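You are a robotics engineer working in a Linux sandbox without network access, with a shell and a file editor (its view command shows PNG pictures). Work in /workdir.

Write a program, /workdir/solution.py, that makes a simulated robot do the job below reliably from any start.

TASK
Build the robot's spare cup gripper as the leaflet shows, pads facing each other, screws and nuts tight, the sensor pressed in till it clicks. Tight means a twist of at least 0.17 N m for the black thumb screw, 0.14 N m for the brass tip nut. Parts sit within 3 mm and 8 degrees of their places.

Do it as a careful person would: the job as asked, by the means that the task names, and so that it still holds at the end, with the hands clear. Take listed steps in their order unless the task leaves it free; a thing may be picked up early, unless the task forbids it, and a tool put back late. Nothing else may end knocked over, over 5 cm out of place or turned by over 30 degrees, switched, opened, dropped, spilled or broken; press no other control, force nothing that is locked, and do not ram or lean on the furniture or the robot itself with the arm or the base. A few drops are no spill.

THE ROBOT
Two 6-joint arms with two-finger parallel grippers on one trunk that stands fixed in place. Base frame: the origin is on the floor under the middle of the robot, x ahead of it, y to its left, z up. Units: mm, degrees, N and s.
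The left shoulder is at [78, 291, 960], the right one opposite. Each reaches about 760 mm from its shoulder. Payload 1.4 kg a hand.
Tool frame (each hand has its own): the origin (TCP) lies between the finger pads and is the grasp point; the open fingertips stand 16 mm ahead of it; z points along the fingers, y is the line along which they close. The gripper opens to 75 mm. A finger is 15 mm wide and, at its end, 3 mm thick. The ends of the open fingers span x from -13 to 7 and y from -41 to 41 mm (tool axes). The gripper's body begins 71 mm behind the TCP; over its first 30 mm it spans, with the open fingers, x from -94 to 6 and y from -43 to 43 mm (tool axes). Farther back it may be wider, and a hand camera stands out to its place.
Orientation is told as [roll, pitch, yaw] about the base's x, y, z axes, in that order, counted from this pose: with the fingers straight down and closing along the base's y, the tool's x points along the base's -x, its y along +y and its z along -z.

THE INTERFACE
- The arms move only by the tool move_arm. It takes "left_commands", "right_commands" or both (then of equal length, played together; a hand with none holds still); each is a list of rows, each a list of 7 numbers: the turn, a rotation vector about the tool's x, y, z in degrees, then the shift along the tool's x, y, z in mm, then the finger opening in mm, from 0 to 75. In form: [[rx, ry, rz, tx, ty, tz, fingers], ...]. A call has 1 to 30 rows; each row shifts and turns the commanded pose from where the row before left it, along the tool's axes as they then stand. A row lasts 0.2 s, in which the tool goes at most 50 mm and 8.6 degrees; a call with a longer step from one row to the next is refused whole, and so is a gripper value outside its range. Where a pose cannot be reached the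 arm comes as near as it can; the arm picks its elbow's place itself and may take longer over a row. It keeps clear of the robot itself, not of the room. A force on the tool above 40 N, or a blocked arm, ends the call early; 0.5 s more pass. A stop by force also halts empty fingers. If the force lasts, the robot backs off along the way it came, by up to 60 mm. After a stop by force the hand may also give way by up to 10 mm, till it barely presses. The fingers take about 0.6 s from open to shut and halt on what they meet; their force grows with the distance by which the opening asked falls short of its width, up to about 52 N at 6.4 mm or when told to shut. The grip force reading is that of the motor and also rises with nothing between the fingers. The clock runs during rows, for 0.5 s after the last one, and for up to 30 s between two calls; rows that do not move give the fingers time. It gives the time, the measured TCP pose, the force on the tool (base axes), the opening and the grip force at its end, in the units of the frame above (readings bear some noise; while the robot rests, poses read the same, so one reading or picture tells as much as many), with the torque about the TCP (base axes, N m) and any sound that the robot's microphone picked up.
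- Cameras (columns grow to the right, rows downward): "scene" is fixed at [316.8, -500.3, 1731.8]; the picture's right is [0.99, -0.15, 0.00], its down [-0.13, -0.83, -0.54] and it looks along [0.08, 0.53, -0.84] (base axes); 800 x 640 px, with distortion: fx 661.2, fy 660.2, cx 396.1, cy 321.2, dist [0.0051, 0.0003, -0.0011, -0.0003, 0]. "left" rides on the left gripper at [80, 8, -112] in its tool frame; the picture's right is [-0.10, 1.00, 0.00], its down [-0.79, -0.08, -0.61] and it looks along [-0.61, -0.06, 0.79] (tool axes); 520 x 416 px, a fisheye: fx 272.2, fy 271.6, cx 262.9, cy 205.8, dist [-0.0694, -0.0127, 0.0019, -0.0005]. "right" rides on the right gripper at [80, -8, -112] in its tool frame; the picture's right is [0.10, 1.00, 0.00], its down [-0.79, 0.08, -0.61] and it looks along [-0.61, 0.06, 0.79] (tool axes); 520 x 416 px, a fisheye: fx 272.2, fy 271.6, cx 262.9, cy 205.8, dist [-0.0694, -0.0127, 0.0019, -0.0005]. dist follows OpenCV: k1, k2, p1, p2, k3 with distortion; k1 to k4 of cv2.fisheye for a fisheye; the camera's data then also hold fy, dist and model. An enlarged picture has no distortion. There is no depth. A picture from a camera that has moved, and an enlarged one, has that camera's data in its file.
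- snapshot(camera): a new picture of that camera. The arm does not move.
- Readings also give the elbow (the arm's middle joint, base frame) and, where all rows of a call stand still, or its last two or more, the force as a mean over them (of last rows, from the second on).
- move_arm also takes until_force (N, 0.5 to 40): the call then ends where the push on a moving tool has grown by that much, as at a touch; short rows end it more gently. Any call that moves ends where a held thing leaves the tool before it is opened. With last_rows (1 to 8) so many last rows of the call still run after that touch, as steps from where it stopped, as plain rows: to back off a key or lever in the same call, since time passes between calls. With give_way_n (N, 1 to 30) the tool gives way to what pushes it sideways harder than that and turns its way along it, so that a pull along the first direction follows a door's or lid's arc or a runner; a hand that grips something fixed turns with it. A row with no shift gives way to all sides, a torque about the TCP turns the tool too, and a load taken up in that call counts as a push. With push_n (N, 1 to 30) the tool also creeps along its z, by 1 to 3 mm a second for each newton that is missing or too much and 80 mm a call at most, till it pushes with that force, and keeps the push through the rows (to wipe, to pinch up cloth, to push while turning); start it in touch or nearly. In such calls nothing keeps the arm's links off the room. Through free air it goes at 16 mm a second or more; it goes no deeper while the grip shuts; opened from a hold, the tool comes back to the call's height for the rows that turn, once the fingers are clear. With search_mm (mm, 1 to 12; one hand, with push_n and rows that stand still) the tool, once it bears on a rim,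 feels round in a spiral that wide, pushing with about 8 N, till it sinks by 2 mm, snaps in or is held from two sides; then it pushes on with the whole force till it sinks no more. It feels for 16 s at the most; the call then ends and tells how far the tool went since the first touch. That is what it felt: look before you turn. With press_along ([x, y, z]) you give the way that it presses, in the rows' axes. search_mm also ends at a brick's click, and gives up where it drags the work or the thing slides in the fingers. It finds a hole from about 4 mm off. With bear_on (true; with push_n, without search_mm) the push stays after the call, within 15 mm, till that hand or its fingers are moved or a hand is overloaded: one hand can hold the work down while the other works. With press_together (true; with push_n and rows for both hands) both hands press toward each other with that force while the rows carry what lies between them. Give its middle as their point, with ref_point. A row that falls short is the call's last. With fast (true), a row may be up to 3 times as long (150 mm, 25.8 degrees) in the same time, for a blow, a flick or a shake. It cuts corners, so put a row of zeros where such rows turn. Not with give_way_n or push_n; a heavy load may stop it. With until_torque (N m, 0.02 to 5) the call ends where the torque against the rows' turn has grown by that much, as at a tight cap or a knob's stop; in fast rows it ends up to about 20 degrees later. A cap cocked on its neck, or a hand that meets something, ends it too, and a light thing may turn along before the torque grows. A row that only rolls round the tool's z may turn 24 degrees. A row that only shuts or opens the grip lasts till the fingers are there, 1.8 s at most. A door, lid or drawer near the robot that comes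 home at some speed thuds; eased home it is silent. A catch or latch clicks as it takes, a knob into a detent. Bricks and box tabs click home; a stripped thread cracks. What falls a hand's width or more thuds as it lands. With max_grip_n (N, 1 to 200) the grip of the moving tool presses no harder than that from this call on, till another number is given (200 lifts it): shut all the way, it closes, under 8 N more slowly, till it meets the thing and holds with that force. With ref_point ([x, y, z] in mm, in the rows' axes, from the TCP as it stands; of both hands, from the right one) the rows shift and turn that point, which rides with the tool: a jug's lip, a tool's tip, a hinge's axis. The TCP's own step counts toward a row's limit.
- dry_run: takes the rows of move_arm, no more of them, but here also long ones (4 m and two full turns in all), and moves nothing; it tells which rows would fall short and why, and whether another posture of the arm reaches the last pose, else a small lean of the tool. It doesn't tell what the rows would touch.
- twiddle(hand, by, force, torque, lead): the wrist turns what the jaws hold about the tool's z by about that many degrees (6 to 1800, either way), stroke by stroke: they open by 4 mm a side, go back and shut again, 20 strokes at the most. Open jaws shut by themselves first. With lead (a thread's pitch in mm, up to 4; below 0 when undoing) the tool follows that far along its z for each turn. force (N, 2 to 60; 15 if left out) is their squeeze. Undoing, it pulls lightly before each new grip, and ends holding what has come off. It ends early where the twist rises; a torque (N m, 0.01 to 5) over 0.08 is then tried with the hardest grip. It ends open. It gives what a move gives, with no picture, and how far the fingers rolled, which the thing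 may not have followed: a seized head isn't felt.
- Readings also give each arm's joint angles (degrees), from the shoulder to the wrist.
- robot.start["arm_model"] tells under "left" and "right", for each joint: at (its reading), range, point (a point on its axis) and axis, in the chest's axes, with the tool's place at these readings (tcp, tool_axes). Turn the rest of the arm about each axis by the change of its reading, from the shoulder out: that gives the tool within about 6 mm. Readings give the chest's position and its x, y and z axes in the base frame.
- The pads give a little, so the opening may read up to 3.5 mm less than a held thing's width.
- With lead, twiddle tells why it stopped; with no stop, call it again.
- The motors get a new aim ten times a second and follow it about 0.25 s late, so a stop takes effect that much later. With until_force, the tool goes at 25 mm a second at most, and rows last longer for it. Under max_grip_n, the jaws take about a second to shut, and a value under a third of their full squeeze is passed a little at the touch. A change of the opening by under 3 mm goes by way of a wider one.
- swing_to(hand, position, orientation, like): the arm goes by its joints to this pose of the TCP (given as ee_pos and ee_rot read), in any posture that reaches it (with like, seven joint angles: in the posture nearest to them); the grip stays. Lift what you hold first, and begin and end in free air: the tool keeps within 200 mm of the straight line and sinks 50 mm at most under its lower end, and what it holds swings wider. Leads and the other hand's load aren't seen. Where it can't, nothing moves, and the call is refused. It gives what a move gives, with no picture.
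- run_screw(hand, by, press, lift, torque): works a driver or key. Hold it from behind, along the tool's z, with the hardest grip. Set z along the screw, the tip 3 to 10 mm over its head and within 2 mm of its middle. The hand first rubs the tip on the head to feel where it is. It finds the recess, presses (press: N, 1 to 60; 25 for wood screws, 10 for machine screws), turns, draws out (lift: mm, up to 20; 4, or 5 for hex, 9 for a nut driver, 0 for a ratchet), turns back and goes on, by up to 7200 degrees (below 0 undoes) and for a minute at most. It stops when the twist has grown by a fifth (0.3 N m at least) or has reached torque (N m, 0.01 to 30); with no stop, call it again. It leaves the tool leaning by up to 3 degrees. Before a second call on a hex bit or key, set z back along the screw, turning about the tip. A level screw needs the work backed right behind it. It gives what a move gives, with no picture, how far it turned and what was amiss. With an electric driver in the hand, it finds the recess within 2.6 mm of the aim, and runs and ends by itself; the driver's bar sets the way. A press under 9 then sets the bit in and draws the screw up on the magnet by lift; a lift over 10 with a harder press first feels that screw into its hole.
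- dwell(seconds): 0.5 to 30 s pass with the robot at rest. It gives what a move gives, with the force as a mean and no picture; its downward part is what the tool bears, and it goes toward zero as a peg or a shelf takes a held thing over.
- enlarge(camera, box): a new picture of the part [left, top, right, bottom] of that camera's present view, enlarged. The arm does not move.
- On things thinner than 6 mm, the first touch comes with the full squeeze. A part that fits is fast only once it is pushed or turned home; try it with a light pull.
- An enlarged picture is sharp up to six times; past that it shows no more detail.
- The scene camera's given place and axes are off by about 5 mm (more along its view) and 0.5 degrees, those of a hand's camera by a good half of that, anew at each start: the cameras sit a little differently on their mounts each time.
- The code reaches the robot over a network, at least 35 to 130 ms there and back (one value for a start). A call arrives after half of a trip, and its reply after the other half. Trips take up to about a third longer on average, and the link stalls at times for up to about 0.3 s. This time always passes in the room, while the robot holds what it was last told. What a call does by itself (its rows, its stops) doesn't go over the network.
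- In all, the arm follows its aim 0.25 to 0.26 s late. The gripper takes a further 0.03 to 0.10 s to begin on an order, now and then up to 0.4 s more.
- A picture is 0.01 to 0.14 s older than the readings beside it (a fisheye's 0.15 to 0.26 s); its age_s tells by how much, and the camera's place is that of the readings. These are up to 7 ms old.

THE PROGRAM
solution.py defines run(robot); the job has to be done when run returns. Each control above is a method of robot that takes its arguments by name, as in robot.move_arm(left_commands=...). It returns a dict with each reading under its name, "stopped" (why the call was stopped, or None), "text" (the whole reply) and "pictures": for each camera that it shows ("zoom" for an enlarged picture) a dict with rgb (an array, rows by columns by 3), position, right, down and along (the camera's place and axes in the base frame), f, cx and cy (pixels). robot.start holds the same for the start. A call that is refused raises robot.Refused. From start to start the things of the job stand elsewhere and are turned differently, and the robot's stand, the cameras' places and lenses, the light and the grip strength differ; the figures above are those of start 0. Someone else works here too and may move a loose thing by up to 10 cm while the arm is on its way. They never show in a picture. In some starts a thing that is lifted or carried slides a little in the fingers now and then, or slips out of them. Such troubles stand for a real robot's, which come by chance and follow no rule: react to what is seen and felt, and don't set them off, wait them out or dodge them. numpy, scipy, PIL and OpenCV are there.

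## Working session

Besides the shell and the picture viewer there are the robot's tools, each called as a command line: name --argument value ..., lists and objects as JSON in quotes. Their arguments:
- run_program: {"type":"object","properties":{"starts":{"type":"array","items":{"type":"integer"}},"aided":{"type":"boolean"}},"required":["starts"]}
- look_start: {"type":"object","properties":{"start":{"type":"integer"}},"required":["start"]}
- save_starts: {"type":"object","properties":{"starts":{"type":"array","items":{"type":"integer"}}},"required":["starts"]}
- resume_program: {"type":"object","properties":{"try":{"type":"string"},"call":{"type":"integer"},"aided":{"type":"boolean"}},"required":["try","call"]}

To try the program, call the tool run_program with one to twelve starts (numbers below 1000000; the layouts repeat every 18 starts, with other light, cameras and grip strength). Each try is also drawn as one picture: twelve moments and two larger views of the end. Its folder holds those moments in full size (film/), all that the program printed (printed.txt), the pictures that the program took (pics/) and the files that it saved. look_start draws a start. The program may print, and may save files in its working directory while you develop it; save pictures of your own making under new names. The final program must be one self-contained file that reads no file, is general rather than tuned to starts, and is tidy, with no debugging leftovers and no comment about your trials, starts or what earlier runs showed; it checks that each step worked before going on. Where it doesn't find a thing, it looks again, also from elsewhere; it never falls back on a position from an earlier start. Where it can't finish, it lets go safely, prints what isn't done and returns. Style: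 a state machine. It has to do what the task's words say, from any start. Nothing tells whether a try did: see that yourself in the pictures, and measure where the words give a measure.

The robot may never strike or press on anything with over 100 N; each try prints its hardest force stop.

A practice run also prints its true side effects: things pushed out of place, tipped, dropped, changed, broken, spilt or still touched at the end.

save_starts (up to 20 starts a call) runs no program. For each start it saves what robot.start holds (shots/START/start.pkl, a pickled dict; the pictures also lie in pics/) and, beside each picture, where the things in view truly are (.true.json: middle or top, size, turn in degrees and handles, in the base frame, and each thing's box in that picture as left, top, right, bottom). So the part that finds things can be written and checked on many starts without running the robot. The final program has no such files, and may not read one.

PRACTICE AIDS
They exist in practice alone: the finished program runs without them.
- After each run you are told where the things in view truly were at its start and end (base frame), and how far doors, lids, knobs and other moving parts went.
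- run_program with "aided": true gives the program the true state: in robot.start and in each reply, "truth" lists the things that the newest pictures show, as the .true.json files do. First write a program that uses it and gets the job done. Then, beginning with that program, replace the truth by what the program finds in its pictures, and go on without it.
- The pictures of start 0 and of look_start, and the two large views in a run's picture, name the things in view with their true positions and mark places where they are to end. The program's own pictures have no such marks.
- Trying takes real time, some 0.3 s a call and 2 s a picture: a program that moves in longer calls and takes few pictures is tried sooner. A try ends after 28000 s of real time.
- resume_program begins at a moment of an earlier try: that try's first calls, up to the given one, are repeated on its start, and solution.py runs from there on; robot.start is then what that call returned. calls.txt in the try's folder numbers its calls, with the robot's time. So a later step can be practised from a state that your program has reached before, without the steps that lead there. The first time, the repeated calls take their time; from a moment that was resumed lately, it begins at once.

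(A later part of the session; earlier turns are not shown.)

View /workdir/view/m.png

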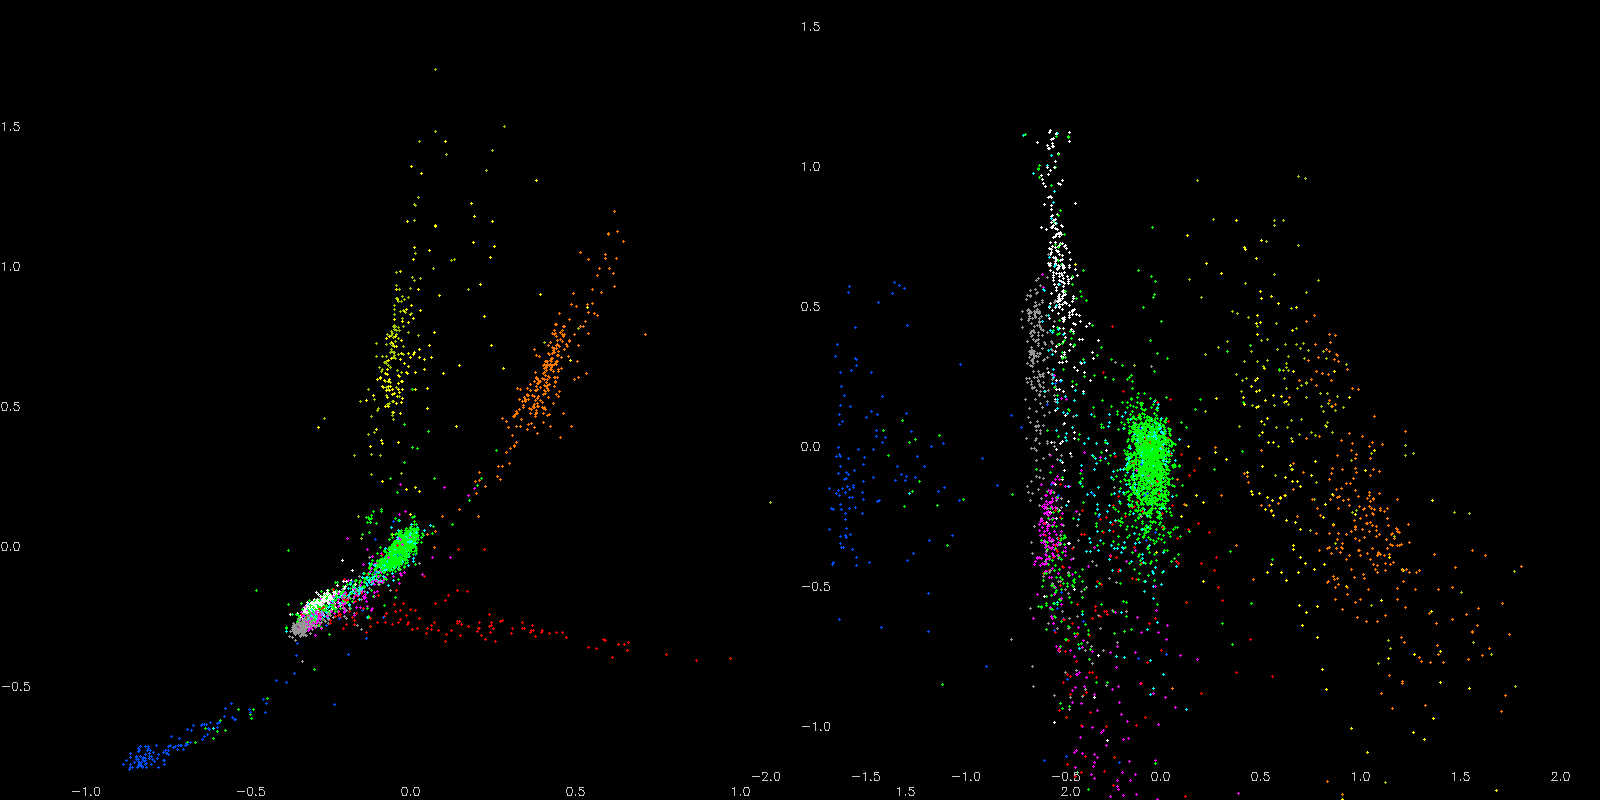

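```bash
cd /workdir && ls -la . src dev runs && wc -l src/*.py
```

```text
.:
total 44
drwxr-xr-x  9 agent agent 4096 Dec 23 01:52 .
drwxr-xr-x 22 root  root  4096 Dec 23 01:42 ..
drwxr-xr-x  3 agent agent 4096 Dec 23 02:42 dev
drwxr-xr-x  2 agent agent 4096 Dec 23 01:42 pics
drwxr-xr-x 13 agent agent 4096 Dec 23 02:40 runs
drwxr-xr-x 28 agent agent 4096 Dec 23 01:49 shots
-rw-r--r--  1 agent agent 1857 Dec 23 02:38 solution.py
drwxr-xr-x  3 agent agent 4096 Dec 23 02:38 src
drwxr-xr-x  3 agent agent 4096 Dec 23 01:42 start0
drwxr-xr-x  2 agent agent 4096 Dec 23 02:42 view

dev:
total 1336
drwxr-xr-x 3 agent agent   4096 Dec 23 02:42 .
drwxr-xr-x 9 agent agent   4096 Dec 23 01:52 ..
drwxr-xr-x 2 agent agent   4096 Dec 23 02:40 __pycache__
-rw-r--r-- 1 agent agent 283547 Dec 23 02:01 cal_005_start0.pkl
-rw-r--r-- 1 agent agent 283413 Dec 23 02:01 cal_005_start18.pkl
-rw-r--r-- 1 agent agent 361357 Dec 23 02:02 calobj_005_start0.pkl
-rw-r--r-- 1 agent agent 345785 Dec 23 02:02 calobj_005_start18.pkl
-rw-r--r-- 1 agent agent   2429 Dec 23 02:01 d_cal.py
-rw-r--r-- 1 agent agent   1013 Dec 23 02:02 d_cal2.py
-rw-r--r-- 1 agent agent   2638 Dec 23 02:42 d_col.py
-rw-r--r-- 1 agent agent   4042 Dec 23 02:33 d_fing.py
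-rw-r--r-- 1 agent agent    816 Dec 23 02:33 d_fing2.py
-rw-r--r-- 1 agent agent   1895 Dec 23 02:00 d_house.py
-rw-r--r-- 1 agent agent   6695 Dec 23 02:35 d_parts.py
-rw-r--r-- 1 agent agent   3034 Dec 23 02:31 dims.py
-rw-r--r-- 1 agent agent    484 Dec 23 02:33 fingP.pkl
-rw-r--r-- 1 agent agent   3699 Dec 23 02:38 harness.py
-rw-r--r-- 1 agent agent    888 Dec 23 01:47 leaf.py
-rw-r--r-- 1 agent agent    793 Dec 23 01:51 mont.py
-rw-r--r-- 1 agent agent   1729 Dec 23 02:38 sf.py
-rw-r--r-- 1 agent agent    361 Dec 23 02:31 show7.py
-rw-r--r-- 1 agent agent    785 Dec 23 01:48 truths.py
-rw-r--r-- 1 agent agent   3854 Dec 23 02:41 util.py

runs:
total 52
drwxr-xr-x 13 agent agent 4096 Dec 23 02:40 .
drwxr-xr-x  9 agent agent 4096 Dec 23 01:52 ..
drwxr-xr-x  4 agent agent 4096 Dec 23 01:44 001_start0
drwxr-xr-x  4 agent agent 4096 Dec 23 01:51 004_start0
drwxr-xr-x  4 agent agent 4096 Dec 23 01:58 005_start0
drwxr-xr-x  4 agent agent 4096 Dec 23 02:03 005_start18
drwxr-xr-x  4 agent agent 4096 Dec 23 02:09 006_start0
drwxr-xr-x  4 agent agent 4096 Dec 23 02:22 007_start0
drwxr-xr-x  4 agent agent 4096 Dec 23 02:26 008_start0
drwxr-xr-x  4 agent agent 4096 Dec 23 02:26 008_start1
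drwxr-xr-x  4 agent agent 4096 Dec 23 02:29 009_start0
drwxr-xr-x  4 agent agent 4096 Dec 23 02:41 010_start0
drwxr-xr-x  4 agent agent 4096 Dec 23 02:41 010_start16

src:
total 84
drwxr-xr-x 3 agent agent  4096 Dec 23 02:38 .
drwxr-xr-x 9 agent agent  4096 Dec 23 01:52 ..
drwxr-xr-x 2 agent agent  4096 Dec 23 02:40 __pycache__
-rw-r--r-- 1 agent agent  2719 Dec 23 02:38 m1_geom.py
-rw-r--r-- 1 agent agent  7778 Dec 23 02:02 m2_kin.py
-rw-r--r-- 1 agent agent  8540 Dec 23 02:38 m3_shapes.py
-rw-r--r-- 1 agent agent  8395 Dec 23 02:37 m4_parts.py
-rw-r--r-- 1 agent agent 11261 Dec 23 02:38 m5_vision.py
-rw-r--r-- 1 agent agent 10511 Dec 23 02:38 m6_arm.py
-rw-r--r-- 1 agent agent  9765 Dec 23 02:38 m7_cell.py
  113 src/m1_geom.py
  136 src/m2_kin.py
  192 src/m3_shapes.py
  208 src/m4_parts.py
  212 src/m5_vision.py
  218 src/m6_arm.py
  190 src/m7_cell.py
 1269 total
```

```bash
cd /workdir && cat src/m1_geom.py src/m2_kin.py
```

```text
import functools
import itertools

import cv2
import numpy as np
from scipy.spatial import ConvexHull
from scipy.spatial.transform import Rotation


# ----------------------------------------------------------------------------
# Poses: 4 x 4 matrices in mm; angles in degrees
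# ----------------------------------------------------------------------------

UP = np.array([0.0, 0.0, 1.0])
FINGERS_DOWN = np.diag([-1.0, 1.0, -1.0])


def norm(v):
    return np.linalg.norm(v, axis=-1)


def unit(v):
    v = np.asarray(v, float)
    return v / np.maximum(norm(v), 1e-12)[..., None]


def wrap(angle, period=360.0):
    return (angle + period / 2) % period - period / 2


def turn(vector):
    return cv2.Rodrigues(np.radians(np.asarray(vector, float)))[0]


def turn_of(matrix):
    return Rotation.from_matrix(matrix).as_rotvec(degrees=True)


def pose(position=(0, 0, 0), axes=None):
    result = np.eye(4)
    result[:3, 3] = position
    if axes is not None:
        result[:3, :3] = axes
    return result


def flat(x=0.0, y=0.0, z=0.0, yaw=0.0):
    return pose((x, y, z), turn((0, 0, yaw)))


def spin(x=0.0, y=0.0, z=0.0):
    return pose(axes=turn((x, y, z)))


def inv(frame):
    return np.linalg.inv(frame)


def apply(frame, points):
    return np.asarray(points, float) @ frame[:3, :3].T + frame[:3, 3]


def shifted(frame, by):
    return pose(frame[:3, 3] + by, frame[:3, :3])


def step(vector):
    """The pose of a shift (first three numbers) and a turn (last three)."""
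    return pose(vector[:3], turn(vector[3:]))


def step_of(frame):
    return np.r_[frame[:3, 3], turn_of(frame[:3, :3])]


def gap(a, b):
    """Distance and angle between two poses."""
    between = step_of(inv(a) @ b)
    return norm(between[:3]), norm(between[3:])


def blend(a, b, share):
    return a @ step(step_of(inv(a) @ b) * share)


def yaw_of(frame):
    return np.degrees(np.arctan2(frame[1, 0] - frame[0, 1], frame[0, 0] + frame[1, 1]))


def tilt_of(frame):
    return np.degrees(np.arccos(np.clip(frame[2, 2], -1, 1)))


def carry_step(frame):
    """The matrix that tells a step of this frame as a step of the frame it is given in."""
    axes = frame[:3, :3]
    return np.block([[axes, np.radians(np.cross(frame[:3, 3], axes.T).T)], [np.zeros((3, 3)), axes]])


def grid(*axes):
    return np.stack(np.meshgrid(*axes, indexing="ij"), -1).reshape(-1, len(axes)).astype(float)


def span(reach, pitch):
    count = int(np.ceil(reach / pitch))
    return np.linspace(-reach, reach, 2 * count + 1)


def turns(vectors):
    """Many turns at once, as poses."""
    result = np.tile(np.eye(4), (len(vectors), 1, 1))
    result[:, :3, :3] = Rotation.from_rotvec(vectors, degrees=True).as_matrix()
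    return result
from m1_geom import *


# ----------------------------------------------------------------------------
# Kinematics of one arm
# ----------------------------------------------------------------------------

class Chain:
    """Forward and inverse kinematics, from the arm model that the robot reports."""

    MOVING = [0, 1, 3, 4, 5, 6]
    SQUARE = np.array([0.0, 0, 90, 90, 90, 0])

    def __init__(self, model, chest):
        self.limits = np.array(model["range"])[self.MOVING]
        self.zero = np.array(model["at"])[self.MOVING]
        self.points = np.array(model["point"])[self.MOVING] + chest
        self.axes = unit(np.array(model["axis"])[self.MOVING])
        self.tool = pose(np.add(model["tcp"], chest),
                         Rotation.from_matrix(np.transpose(model["tool_axes"])).as_matrix())
        self.tool, self.points, self.axes = self.forward(self.SQUARE)
        self.zero = self.SQUARE
        self.base = np.r_[self.points[0, :2], self.points[1, 2]]
        self.signs = np.sign([self.axes[0, 2], self.axes[4, 0], self.axes[5, 2]])
        wrist = np.r_[self.points[5, :2], self.points[4, 2]]
        forearm = self.points[3] - self.points[2]
        self.wrist_in_tool = apply(inv(self.tool), wrist)
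        self.shoulder_out = self.points[1, 0] - self.points[0, 0]
        self.upper_length = norm(self.points[2] - self.points[1])
        self.fore_length = norm(forearm)
        self.fore_rise = np.arctan2(forearm[2], forearm[0])
        self.wrist_length = self.points[3, 2] - wrist[2]

    def forward(self, joints):
        """The tool's pose, and a point on and the direction of each joint's axis."""
        carried, points, axes = np.eye(4), [], []
        for point, axis, angle in zip(self.points, self.axes, joints - self.zero):
            points.append(apply(carried, point))
            axes.append(carried[:3, :3] @ axis)
            rotation = turn(axis * angle)
            carried = carried @ pose(point - rotation @ point, rotation)
        return carried @ self.tool, np.array(points), np.array(axes)

    def inverse(self, tools):
        """Joint angles for many tool poses, and the degrees that each has to spare (below 0: out of reach)."""
        tools = np.asarray(tools).reshape(-1, 4, 4)
        wrist = tools[:, :3, :3] @ self.wrist_in_tool + tools[:, :3, 3] - self.base
        heading = np.arctan2(wrist[:, 1], wrist[:, 0])
        out = np.stack([np.cos(heading), np.sin(heading), 0 * heading], 1)
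        side = np.stack([-out[:, 1], out[:, 0], 0 * heading], 1)
        along = tools[:, :3, 2]
        lean = np.arctan2((along * out).sum(1), -along[:, 2])
        swing = np.arcsin(np.clip((along * side).sum(1), -1, 1))
        cross_axis = out * np.cos(lean)[:, None] + UP * np.sin(lean)[:, None]
        roll = np.arctan2(-(cross_axis * tools[:, :3, 1]).sum(1), -(cross_axis * tools[:, :3, 0]).sum(1))
        far = norm(wrist[:, :2]) - self.shoulder_out - self.wrist_length * np.sin(lean)
        high = wrist[:, 2] + self.wrist_length * np.cos(lean)
        upper, fore = self.upper_length, self.fore_length
        cosine = (far ** 2 + high ** 2 - upper ** 2 - fore ** 2) / (2 * upper * fore)
        bend = np.arccos(np.clip(cosine, -1, 1))
        shoulder = np.arctan2(far, high) - np.arctan2(fore * np.sin(bend), upper + fore * np.cos(bend))
        elbow = bend + self.fore_rise
        joints = np.degrees(np.stack([heading * self.signs[0], shoulder, elbow, np.pi - lean - shoulder - elbow,
                                      np.pi / 2 + swing * self.signs[1], roll * self.signs[2]], 1))
        spare = np.minimum(joints - self.limits[:, 0], self.limits[:, 1] - joints).min(1)
        stretch = (upper + fore - np.hypot(far, high)) * 0.6
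        return joints, np.minimum(np.minimum(spare, stretch), (norm(wrist[:, :2]) - 110) * 0.5)


class Calibration:
    """Learns where the hand camera truly is at given joint readings, from sightings of the housing.

    Unknowns: a small misplacement before and after each joint, and each joint's offset, sag and gain.
    """

    MASSES = np.array([1.3, 1.0, 0.45, 0.4, 0.6])
    MIDDLE = np.array([0.0, 30, 80, 50, 90, 0])
    PLAY = np.array([0.17, 0.06, 0.06, 0.12, 0.15, 0.15])
    SPREAD = np.r_[[12, 12, 6, 0.8, 0.8, 1.0], np.tile([0.8, 0.8, 0.8, 0.35, 0.35, 0.35], 5),
                   [3, 3, 3, 0.5, 0.5, 0.5], [1.5, 1.5, 1.5, 3, 3, 3], [0.01, 0.1, 0.2, 0.5, 0.5, 0.5], [0.2] * 6]

    def __init__(self, chain, mount):
        self.chain, self.mount = chain, mount
        self.errors = np.zeros(len(self.SPREAD))
        self.doubt = np.diag(self.SPREAD ** 2)
        self.sightings = []

    def loads(self, joints):
        tool, points, axes = self.chain.forward(joints)
        centres = np.vstack([(points[1:4] + points[2:5]) / 2, points[5], apply(tool, (-44, 0, -90))])
        levers = centres[None] - points[:, None]
        moments = (axes[:, None, 1] * levers[..., 0] - axes[:, None, 0] * levers[..., 1]) * self.MASSES * 9.81e-3
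        return np.triu(moments, -1).sum(1)

    def camera(self, joints, with_jacobian=False):
        chain, loads, travel = self.chain, self.loads(joints), (joints - self.MIDDLE) / 60
        links, (offset, sag, gain) = self.errors[:42].reshape(7, 6), self.errors[42:].reshape(3, 6)
        angles = joints - chain.zero + offset + sag * loads + gain * travel
        end = chain.tool @ self.mount
        legs = np.diff(np.vstack([np.zeros(3), chain.points, end[:3, 3]]), axis=0)
        frames, carried = [], np.eye(4)
        for k in range(7):
            carried = carried @ pose(legs[k] + links[k, :3], turn(links[k, 3:]))
            frames.append(carried)
            carried = carried @ pose(axes=turn(chain.axes[k] * angles[k]) if k < 6 else end[:3, :3])
        if not with_jacobian:
            return carried
        blocks = [carry_step(inv(carried) @ frame) for frame in frames]
        turns = np.stack([block[:, 3:] @ axis for block, axis in zip(blocks, chain.axes)], 1)
        return carried, np.hstack(blocks + [turns, turns * loads, turns * travel])

    def uncertainty(self, joints):
        """The covariance of a step of the predicted camera."""
        jacobian = self.camera(joints, True)[1]
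        play = jacobian[:, 42:48] * self.PLAY
        return jacobian @ self.doubt @ jacobian.T + play @ play.T

    def learn(self, joints, camera, covariance):
        self.sightings = [old for old in self.sightings if np.abs(old["joints"] - joints).max() > 6]
        self.sightings.append({"joints": joints, "camera": camera, "covariance": covariance})
        young = len(self.sightings) < 25
        for _ in range(3 if young else 1):
            for sighting in self.sightings if young else self.sightings[-1:]:
                predicted, jacobian = self.camera(sighting["joints"], True)
                play = jacobian[:, 42:48] * self.PLAY
                sighting.update(jacobian=jacobian, weight=np.linalg.inv(sighting["covariance"] + play @ play.T),
                                target=step_of(inv(predicted) @ sighting["camera"]) + jacobian @ self.errors)
            jacobians, weights, targets = (np.array([sighting[key] for sighting in self.sightings])
                                           for key in ("jacobian", "weight", "target"))
            trust = np.ones(len(targets))
            for _ in range(4):
                weighted = (weights @ jacobians * trust[:, None, None]).reshape(-1, len(self.errors))
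                self.doubt = np.linalg.inv(weighted.T @ jacobians.reshape(weighted.shape) + np.diag(self.SPREAD ** -2.0))
                self.errors = self.doubt @ weighted.T @ targets.ravel()
                misses = targets - jacobians @ self.errors
                trust = 1 / (1 + np.einsum("ni,nij,nj->n", misses, weights, misses) / 25)
```

```bash
cd /workdir && cat src/m3_shapes.py src/m4_parts.py
```

```text
from m1_geom import *


# ----------------------------------------------------------------------------
# Shapes: edges to match in pictures, convex blocks that hide edges and need clearance
# ----------------------------------------------------------------------------

def rect(x0, x1, y0, y1, radius=0.0):
    corners = [(x1, y1), (x0, y1), (x0, y0), (x1, y0)]
    if not radius:
        return np.array(corners, float)
    arcs = []
    for k, (corner, inward) in enumerate(zip(corners, [(-1, -1), (1, -1), (1, 1), (-1, 1)])):
        angles = np.radians(np.linspace(0, 90, 7) + 90 * k)
        arcs.append(corner + radius * (np.array(inward) + np.c_[np.cos(angles), np.sin(angles)]))
    return np.vstack(arcs)


def square(side, x=0.0, y=0.0):
    return rect(x - side / 2, x + side / 2, y - side / 2, y + side / 2)


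def circle(radius, x=0.0, y=0.0, count=60):
    angles = np.linspace(0, 2 * np.pi, count, endpoint=False)
    return np.c_[x + radius * np.cos(angles), y + radius * np.sin(angles)]


def raised(outline, z):
    return np.c_[outline, np.full(len(outline), float(z))]


class Shape:
    def __init__(self, name):
        self.name = name
        self.paths, self.barrels, self.blocks = [], [], []
        self.cache = {}

    def line(self, *points):
        self.paths.append(np.array(points, float))

    def rim(self, outline, z):
        self.line(*raised(np.vstack([outline, outline[:1]]), z))

    def uprights(self, outline, z0, z1):
        for x, y in outline:
            self.line((x, y, z0), (x, y, z1))

    def hull(self, points):
        hull = ConvexHull(points)
        self.blocks.append((hull.points[hull.vertices], np.unique(hull.equations.round(5), axis=0)))

    def block(self, outline, z0, z1, top=None):
        self.hull(np.vstack([raised(outline, z0), raised(outline if top is None else top, z1)]))

    def box(self, outline, z0, z1):
        self.block(outline, z0, z1)
        self.rim(outline, z0)
        self.rim(outline, z1)
        self.uprights(outline, z0, z1)

    def pierced(self, outer, inner, z0, z1):
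        """Four blocks round a rectangular opening."""
        low, high = inner.min(0), inner.max(0)
        for axis in (0, 1):
            for clamp, limit in ((np.minimum, low[axis]), (np.maximum, high[axis])):
                part = outer.copy()
                part[:, axis] = clamp(part[:, axis], limit)
                self.block(part, z0, z1)

    def barrel(self, radius, z0, z1, x=0.0, y=0.0):
        self.barrels.append((np.array([x, y]), radius, z0, z1))
        self.block(circle(radius, x, y, 20), z0, z1)

    def cone(self, r0, z0, r1, z1):
        self.block(circle(r0, count=20), z0, z1, circle(r1, count=20))
        self.rim(circle(r1), z1)

    def add(self, other, place):
        """Take in the edges and blocks of another shape; place may mirror it."""
        for path in other.paths:
            self.line(*apply(place, path))
        for points, _ in other.blocks:
            self.hull(apply(place, points))

    def corners(self):
        if "corners" not in self.cache:
            self.cache["corners"] = np.vstack([points for points, _ in self.blocks])
        return self.cache["corners"]

    def ball(self):
        """The centre and radius of a ball that holds the shape."""
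        if "ball" not in self.cache:
            centre = (self.corners().min(0) + self.corners().max(0)) / 2
            self.cache["ball"] = centre, norm(self.corners() - centre).max()
        return self.cache["ball"]

    def cloud(self):
        """Points along the edges of all blocks."""
        if "cloud" not in self.cache:
            strands = [self.corners()]
            for points, planes in self.blocks:
                touching = (np.abs(points @ planes[:, :3].T + planes[:, 3]) < 0.01).astype(int)
                for a, b in zip(*np.nonzero(np.triu(touching @ touching.T, 1) > 1)):
                    count = min(int(norm(points[a] - points[b]) / 7), 20)
                    strands.append(np.linspace(points[a], points[b], count + 2)[1:-1])
            points = np.vstack(strands)
            self.cache["cloud"] = points[np.unique((points / 2).round(), axis=0, return_index=True)[1]]
        return self.cache["cloud"]

    def planes(self):
        if "planes" not in self.cache:
            sizes = [len(planes) for _, planes in self.blocks]
            self.cache["planes"] = (np.vstack([planes for _, planes in self.blocks]).astype(np.float32),
                                    np.cumsum([0] + sizes[:-1]))
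        return self.cache["planes"]

    def distance(self, points):
        """A lower bound on how far each point lies outside; below 0 inside."""
        planes, firsts = self.planes()
        heights = np.asarray(points, np.float32) @ planes[:, :3].T + planes[:, 3]
        return np.maximum.reduceat(heights, firsts, axis=-1).min(-1)

    def hides(self, points, eye, grow):
        """Which of the points this shape, grown by so much, hides from the eye."""
        planes, firsts = self.planes()
        heights = points.astype(np.float32) @ planes[:, :3].T + (planes[:, 3] - np.float32(grow))
        rates = (planes[:, :3] @ eye + planes[:, 3] - grow).astype(np.float32) - heights
        rates[np.abs(rates) < 1e-6] = 1e-6
        crossing = -heights / rates
        enter = np.maximum.reduceat(np.where(rates < 0, crossing, 0), firsts, axis=1)
        leave = np.minimum.reduceat(np.where(rates > 0, crossing, 1), firsts, axis=1)
        return (np.maximum(enter, 0) < np.minimum(leave, 1)).any(1)

    def edge_points(self, eye, spacing):
        """Points on the edges that the eye sees, their directions and the number of their edge."""
        spacing = 2 ** (round(2 * np.log2(spacing)) / 2)
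        if spacing not in self.cache:
            self.cache[spacing] = [along_path(path, spacing) for path in self.paths]
        strands = list(self.cache[spacing])
        for centre, radius, z0, z1 in self.barrels:
            away = eye[:2] - centre
            opening = np.arccos(min(1.0, radius / max(norm(away), 1e-6)))
            for angle in np.arctan2(away[1], away[0]) + np.array([opening, -opening]):
                x, y = centre + radius * np.array([np.cos(angle), np.sin(angle)])
                strands.append(along_path(np.array([(x, y, z0), (x, y, z1)]), spacing))
        points = np.vstack([strand[0] for strand in strands])
        directions = np.vstack([strand[1] for strand in strands])
        numbers = np.repeat(np.arange(len(strands)), [len(strand[0]) for strand in strands])
        across = norm(np.cross(directions, unit(points - eye)))
        seen = (np.arange(len(points)) * 0.618 % 1 < across + 0.1) & (across > 0.15)
        seen[seen] = ~self.hides(points[seen], eye, -0.06)
        return points[seen], directions[seen], numbers[seen]


def along_path(path, spacing):
    legs = np.diff(path, axis=0)
    ends = np.r_[0, np.cumsum(norm(legs))]
    count = max(int(round(ends[-1] / spacing)), 8 if len(path) > 8 else 1)
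    at = (np.arange(count) + 0.5) * ends[-1] / count
    leg = np.searchsorted(ends, at) - 1
    directions = unit(legs)[leg]
    return path[leg] + directions * (at - ends[leg])[:, None], directions


def clearance(shape, frame, other, other_frame, enough):
    """The room between two shapes, as far as it is less than enough."""
    between = inv(frame) @ other_frame
    (centre, radius), (other_centre, other_radius) = shape.ball(), other.ball()
    if norm(apply(between, other_centre) - centre) > radius + other_radius + enough:
        return enough
    room = enough
    for solid, probe, place in ((shape, other, between), (other, shape, inv(between))):
        centre, radius = probe.ball()
        if solid.distance(apply(place, centre)) > radius + enough:
            return enough
        points = apply(place, probe.cloud())
        near = ((points > solid.corners().min(0) - enough) & (points < solid.corners().max(0) + enough)).all(1)
        if near.any():
            room = min(room, float(solid.distance(points[near]).min()))
    return room


def hidden(points, eye, shape, frame, grow=0.0):
    """Which of the points a placed shape hides from the eye."""
    centre, radius = shape.ball()
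    result = np.zeros(len(points), bool)
    rays, towards = unit(points - eye), apply(frame, centre) - eye
    near = towards @ towards - np.maximum(rays @ towards, 0) ** 2 < (radius + grow) ** 2
    if near.any():
        back = inv(frame)
        result[near] = shape.hides(apply(back, points[near]), apply(back, eye), grow)
    return result
from m3_shapes import *


# ----------------------------------------------------------------------------
# The kit. A part's origin lies at its foot, on the axis that it goes in along; x points to the housing's middle.
# ----------------------------------------------------------------------------

TABLE = 740.0
HOUSING_HEIGHT = 70.0


def housing_shape():
    shape, outer, pocket = Shape("housing"), rect(-114, 114, -28, 28, 8), rect(-78, 78, -19.5, 19.5)
    for outline, z in ((outer, 0), (outer, -37), (pocket, 0), (pocket, -9.75)):
        shape.rim(outline, z)
    shape.pierced(outer, pocket, -9.75, 0)
    shape.block(outer, -37, -9.75)
    for side in (1, -1):
        shape.rim(circle(3.4, 102 * side), 0)
        shape.rim(circle(3.2, 86 * side, -17 * side), 0)
    shape.block(square(6), -9.75, -2.4)
    shape.rim(square(6), -2.4)
    shape.rim(square(4), -0.9)
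    shape.block(circle(28, count=12), -61, -37)
    shape.block(circle(40, count=16), -61, -53)
    shape.box(rect(-89.3, 89.3, -59.2, 59.2), -70, -61)
    for x, y in grid((-78, 78), (-48, 48)):
        shape.rim(circle(4.3, x, y), -59.5)
    return shape


def pinion_shape():
    shape, bore = Shape("pinion"), square(6.5)
    angles = np.radians(np.arange(16)[:, None] * 22.5 + [-8.9, -3, 3, 8.9]).ravel()
    teeth = np.c_[np.cos(angles), np.sin(angles)] * np.tile([8.62, 10.2, 10.2, 8.62], 16)[:, None]
    shape.rim(teeth, 9)
    shape.rim(bore, 9)
    shape.rim(bore, 0)
    shape.pierced(circle(8.6, count=16), bore, 0, 9)
    return shape


def rack_shape():
    shape = Shape("jaw rack")
    shape.box(rect(-11, 82, 9.9, 18.9), 0.3, 9.7)
    shape.box(rect(-10.9, 10.5, -9.3, 9.9), 0.3, 9.7)
    for side, z0, z1, z2 in ((16, 9.7, 16.8, 18.2), (11.9, 18.2, 79.5, 81)):
        shape.box(square(side), z0, z1)
        shape.block(square(side), z1, z2, square(side - 2))
        shape.rim(square(side - 2), z2)
    shape.barrel(2.6, 81, 91)
    shape.cone(2.6, 91, 1.7, 93)
    return shape


def dowel_shape():
    shape = Shape("dowel")
    shape.barrel(3, 2, 24)
    shape.cone(3, 24, 2, 26)
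    shape.cone(3, 2, 2, 0)
    return shape


def cover_shape():
    shape, outer = Shape("cover"), rect(-114, 114, -28, 28, 8)
    shape.rim(outer, 0.2)
    shape.rim(outer, 6)
    shape.rim(circle(5), 6)
    for side in (1, -1):
        window = side * rect(42, 74, -8.4, 8.4)
        shape.rim(window, 6)
        shape.rim(window, 0.2)
        shape.rim(circle(3.4, 102 * side), 6)
        shape.rim(circle(3.25, 86 * side, -17 * side), 6)
        shape.pierced(side * np.maximum(outer, (0, -28)), window, 0, 6)
    return shape


def screw_shape():
    shape = Shape("thumb screw")
    for radius, z0, z1 in ((2.65, 0.6, 14), (5.95, 14, 25), (11.8, 25, 35)):
        shape.barrel(radius, z0, z1)
        shape.rim(circle(radius), z0)
    shape.cone(11.8, 35, 10.75, 36)
    return shape


def sensor_shape():
    shape = Shape("sensor")
    for radius, z0, z1 in ((4.6, 0, 5), (11, 5, 16.8)):
        shape.barrel(radius, z0, z1)
        shape.rim(circle(radius), z0)
    shape.cone(11, 16.8, 9.55, 19)
    shape.rim(circle(6.55), 19)
    return shape


def finger_shape():
    shape, outer, bore = Shape("finger"), rect(-9.9, 17, -11.85, 11.85), square(12.7)
    half = np.array([(-9.9, 11.85), (17, 11.85), (17, 4.55), (14.5, 4.55), (14.5, 8), (9.95, 8)])
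    shape.rim(np.vstack([half, half[::-1] * (1, -1)]), 56)
    shape.rim(bore, 56)
    shape.rim(bore, 0)
    shape.rim(outer, 0)
    shape.uprights(outer, 0, 56)
    shape.line((17, 4.55, 56), (17, 4.55, 11.2), (17, -4.55, 11.2), (17, -4.55, 56))
    shape.pierced(rect(-9.9, 9.95, -11.85, 11.85), bore, 0, 56)
    shape.block(rect(9, 17, -11.85, 11.85), 0, 11.2)
    for side in (1, -1):
        shape.block(rect(9, 17, 8 * side, 11.85 * side), 0, 56)
        shape.block(rect(14.5, 17, 4.55 * side, 11.85 * side), 0, 56)
    return shape


def pad_shape():
    shape, face = Shape("pad"), np.array([(0, 15.9), (7.35, 15.9), (3.9, 0), (7.35, -15.9), (0, -15.9)])
    shape.rim(face, 0)
    shape.rim(face, 45)
    shape.uprights(face, 0, 45)
    for side in (1, -1):
        shape.block(np.vstack([face[:3], [(0, -0.2), (3.9, -0.2)]]) * (1, side), 0, 45)
    shape.box(rect(-7.35, -3.8, -7.57, 7.57), 0.8, 44.2)
    shape.box(rect(-4, 0.1, -4.05, 4.05), 0.8, 44.2)
    return shape


def plate_shape():
    shape, outer, bore = Shape("tip plate"), rect(-10, 20, -12, 12, 3), square(13)
    for outline, z in itertools.product((outer, bore), (0, 9)):
        shape.rim(outline, z)
    for x, y in grid((-7, 17), (-9, 9)):
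        shape.barrels.append((np.array([x, y]), 3, 0, 9))
    shape.pierced(outer, bore, 0, 9)
    return shape


def nut_shape():
    shape = Shape("tip nut")
    for radius, z0, z1 in ((8.2, 0, 4.1), (10.8, 4.1, 12.8)):
        shape.barrel(radius, z0, z1)
        shape.rim(circle(radius), z0)
    shape.cone(10.8, 12.8, 10.1, 13.7)
    shape.rim(circle(3.95), 13.7)
    shape.rim(circle(3.95), 0)
    return shape


@functools.lru_cache(None)
def jaws_shape(opening):
    """The robot's own fingers, in the tool's frame."""
    jaw, tip = Shape("jaw"), [(5.7, 0, 15.8), (5.7, 2.85, 15.8), (-5.35, 2.85, 16), (-5.35, 0, 16)]
    waist = [(6, 0, 3.1), (6, 7.75, -12.35), (-24.4, 7.75, -12.35), (-16.9, 0, 3.1)]
    root = [(6, 3.2, -50), (6, 23.4, -50), (-52, 23.4, -50), (-57.5, 2.95, -42)]
    jaw.line(root[3], waist[3], tip[3], tip[0], tip[1], waist[1], root[1])
    jaw.hull(tip + waist)
    jaw.hull(waist + root)
    jaw.hull(root + list(grid((6, -80), (3, 25), (-58,))))
    jaw.hull(grid((6, -94), (2, 26), (-57, -72)))
    shape = Shape("jaws")
    shape.add(jaw, flat(y=opening / 2))
    shape.add(jaw, np.diag([1.0, -1, 1, 1]) @ flat(y=opening / 2))
    shape.hull(grid((7, -94), (-48, 48), (-64, -100)))
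    return shape


@functools.lru_cache(None)
def wrist_shape():
    """What rides behind the fingers: the motors, and the camera on its stalk."""
    shape = Shape("wrist")
    shape.block(circle(31, -44, count=8), -140, -100)
    shape.block(circle(48, -44, count=8), -205, -135)
    shape.block(rect(-20, 85, -14, 14), -134, -116)
    shape.hull([(x, y, z) for x, z in ((90, -102), (68, -119), (85, -142), (108, -124)) for y in (-23, 23)])
    return shape


class Kind:
    """One sort of part.

    turns: how many turns about its axis look alike (0: it is round). flips: it looks alike upside down.
    grips: for each, the point that the pads close on, their heading (None: any), the width, and how far
    behind the fingertips that point may lie.
    """

    def __init__(self, shape, height, weight_centre, grips, turns=1, flips=False):
        self.name, self.shape, self.height, self.grips = shape.name, shape, height, grips
        self.weight_centre = np.array(weight_centre, float)
        self.round = turns == 0
        self.turns, self.flips = turns, flips
        self.alike = [flat(yaw=360 * k / max(turns, 1)) for k in range(max(turns, 1))]
        if flips:
            self.alike += [turned @ flat(z=height) @ spin(x=180) for turned in self.alike]


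HOUSING = housing_shape()
PINION = Kind(pinion_shape(), 9, (0, 0, 4.5), [((0, 0, 5.5), None, 19, (3.5, 2))], turns=4, flips=True)
RACK = Kind(rack_shape(), 93, (12.5, 5, 23.5), [((0, 0, z), heading, 12, (9,)) for z in (68, 45) for heading in (0, 90)])
DOWEL = Kind(dowel_shape(), 26, (0, 0, 13), [((0, 0, z), None, 6, (6, 3, 0, -2)) for z in (21, 5)], turns=0, flips=True)
COVER = Kind(cover_shape(), 6, (0, 0, 3), [((x, 0, 3.5), 0, 56, (3, 1.5, 0)) for x in (0, -15, 15, -30, 30)], turns=2)
SCREW = Kind(screw_shape(), 36, (0, 0, 25), [((0, 0, 30.5), None, 24, (7, 3))], turns=0)
SENSOR = Kind(sensor_shape(), 19.5, (0, 0, 11.5), [((0, 0, 12), None, 22, (6, 4))], turns=0)
FINGER = Kind(finger_shape(), 56, (3, 0, 27), [((3.5, 0, z), heading, width, (9, 5)) for z in (44, 28, 12)
                                               for heading, width in ((0, 24), (90, 27))])
PAD = Kind(pad_shape(), 45, (0.5, 0, 22.5), [((3.7, 0, z), 0, 32, (9, 4, 0)) for z in (34, 11)], flips=True)
PLATE = Kind(plate_shape(), 9, (6.5, 0, 4.5), [((5, 0, 4.5), heading, width, (2.5, 1))
                                               for heading, width in ((0, 24), (90, 30))], flips=True)
NUT = Kind(nut_shape(), 13.7, (0, 0, 7.5), [((0, 0, 9), None, 22, (6, 4, 2))], turns=0)
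KINDS = [PINION, RACK, DOWEL, COVER, SCREW, SENSOR, FINGER, PAD, PLATE, NUT]
```

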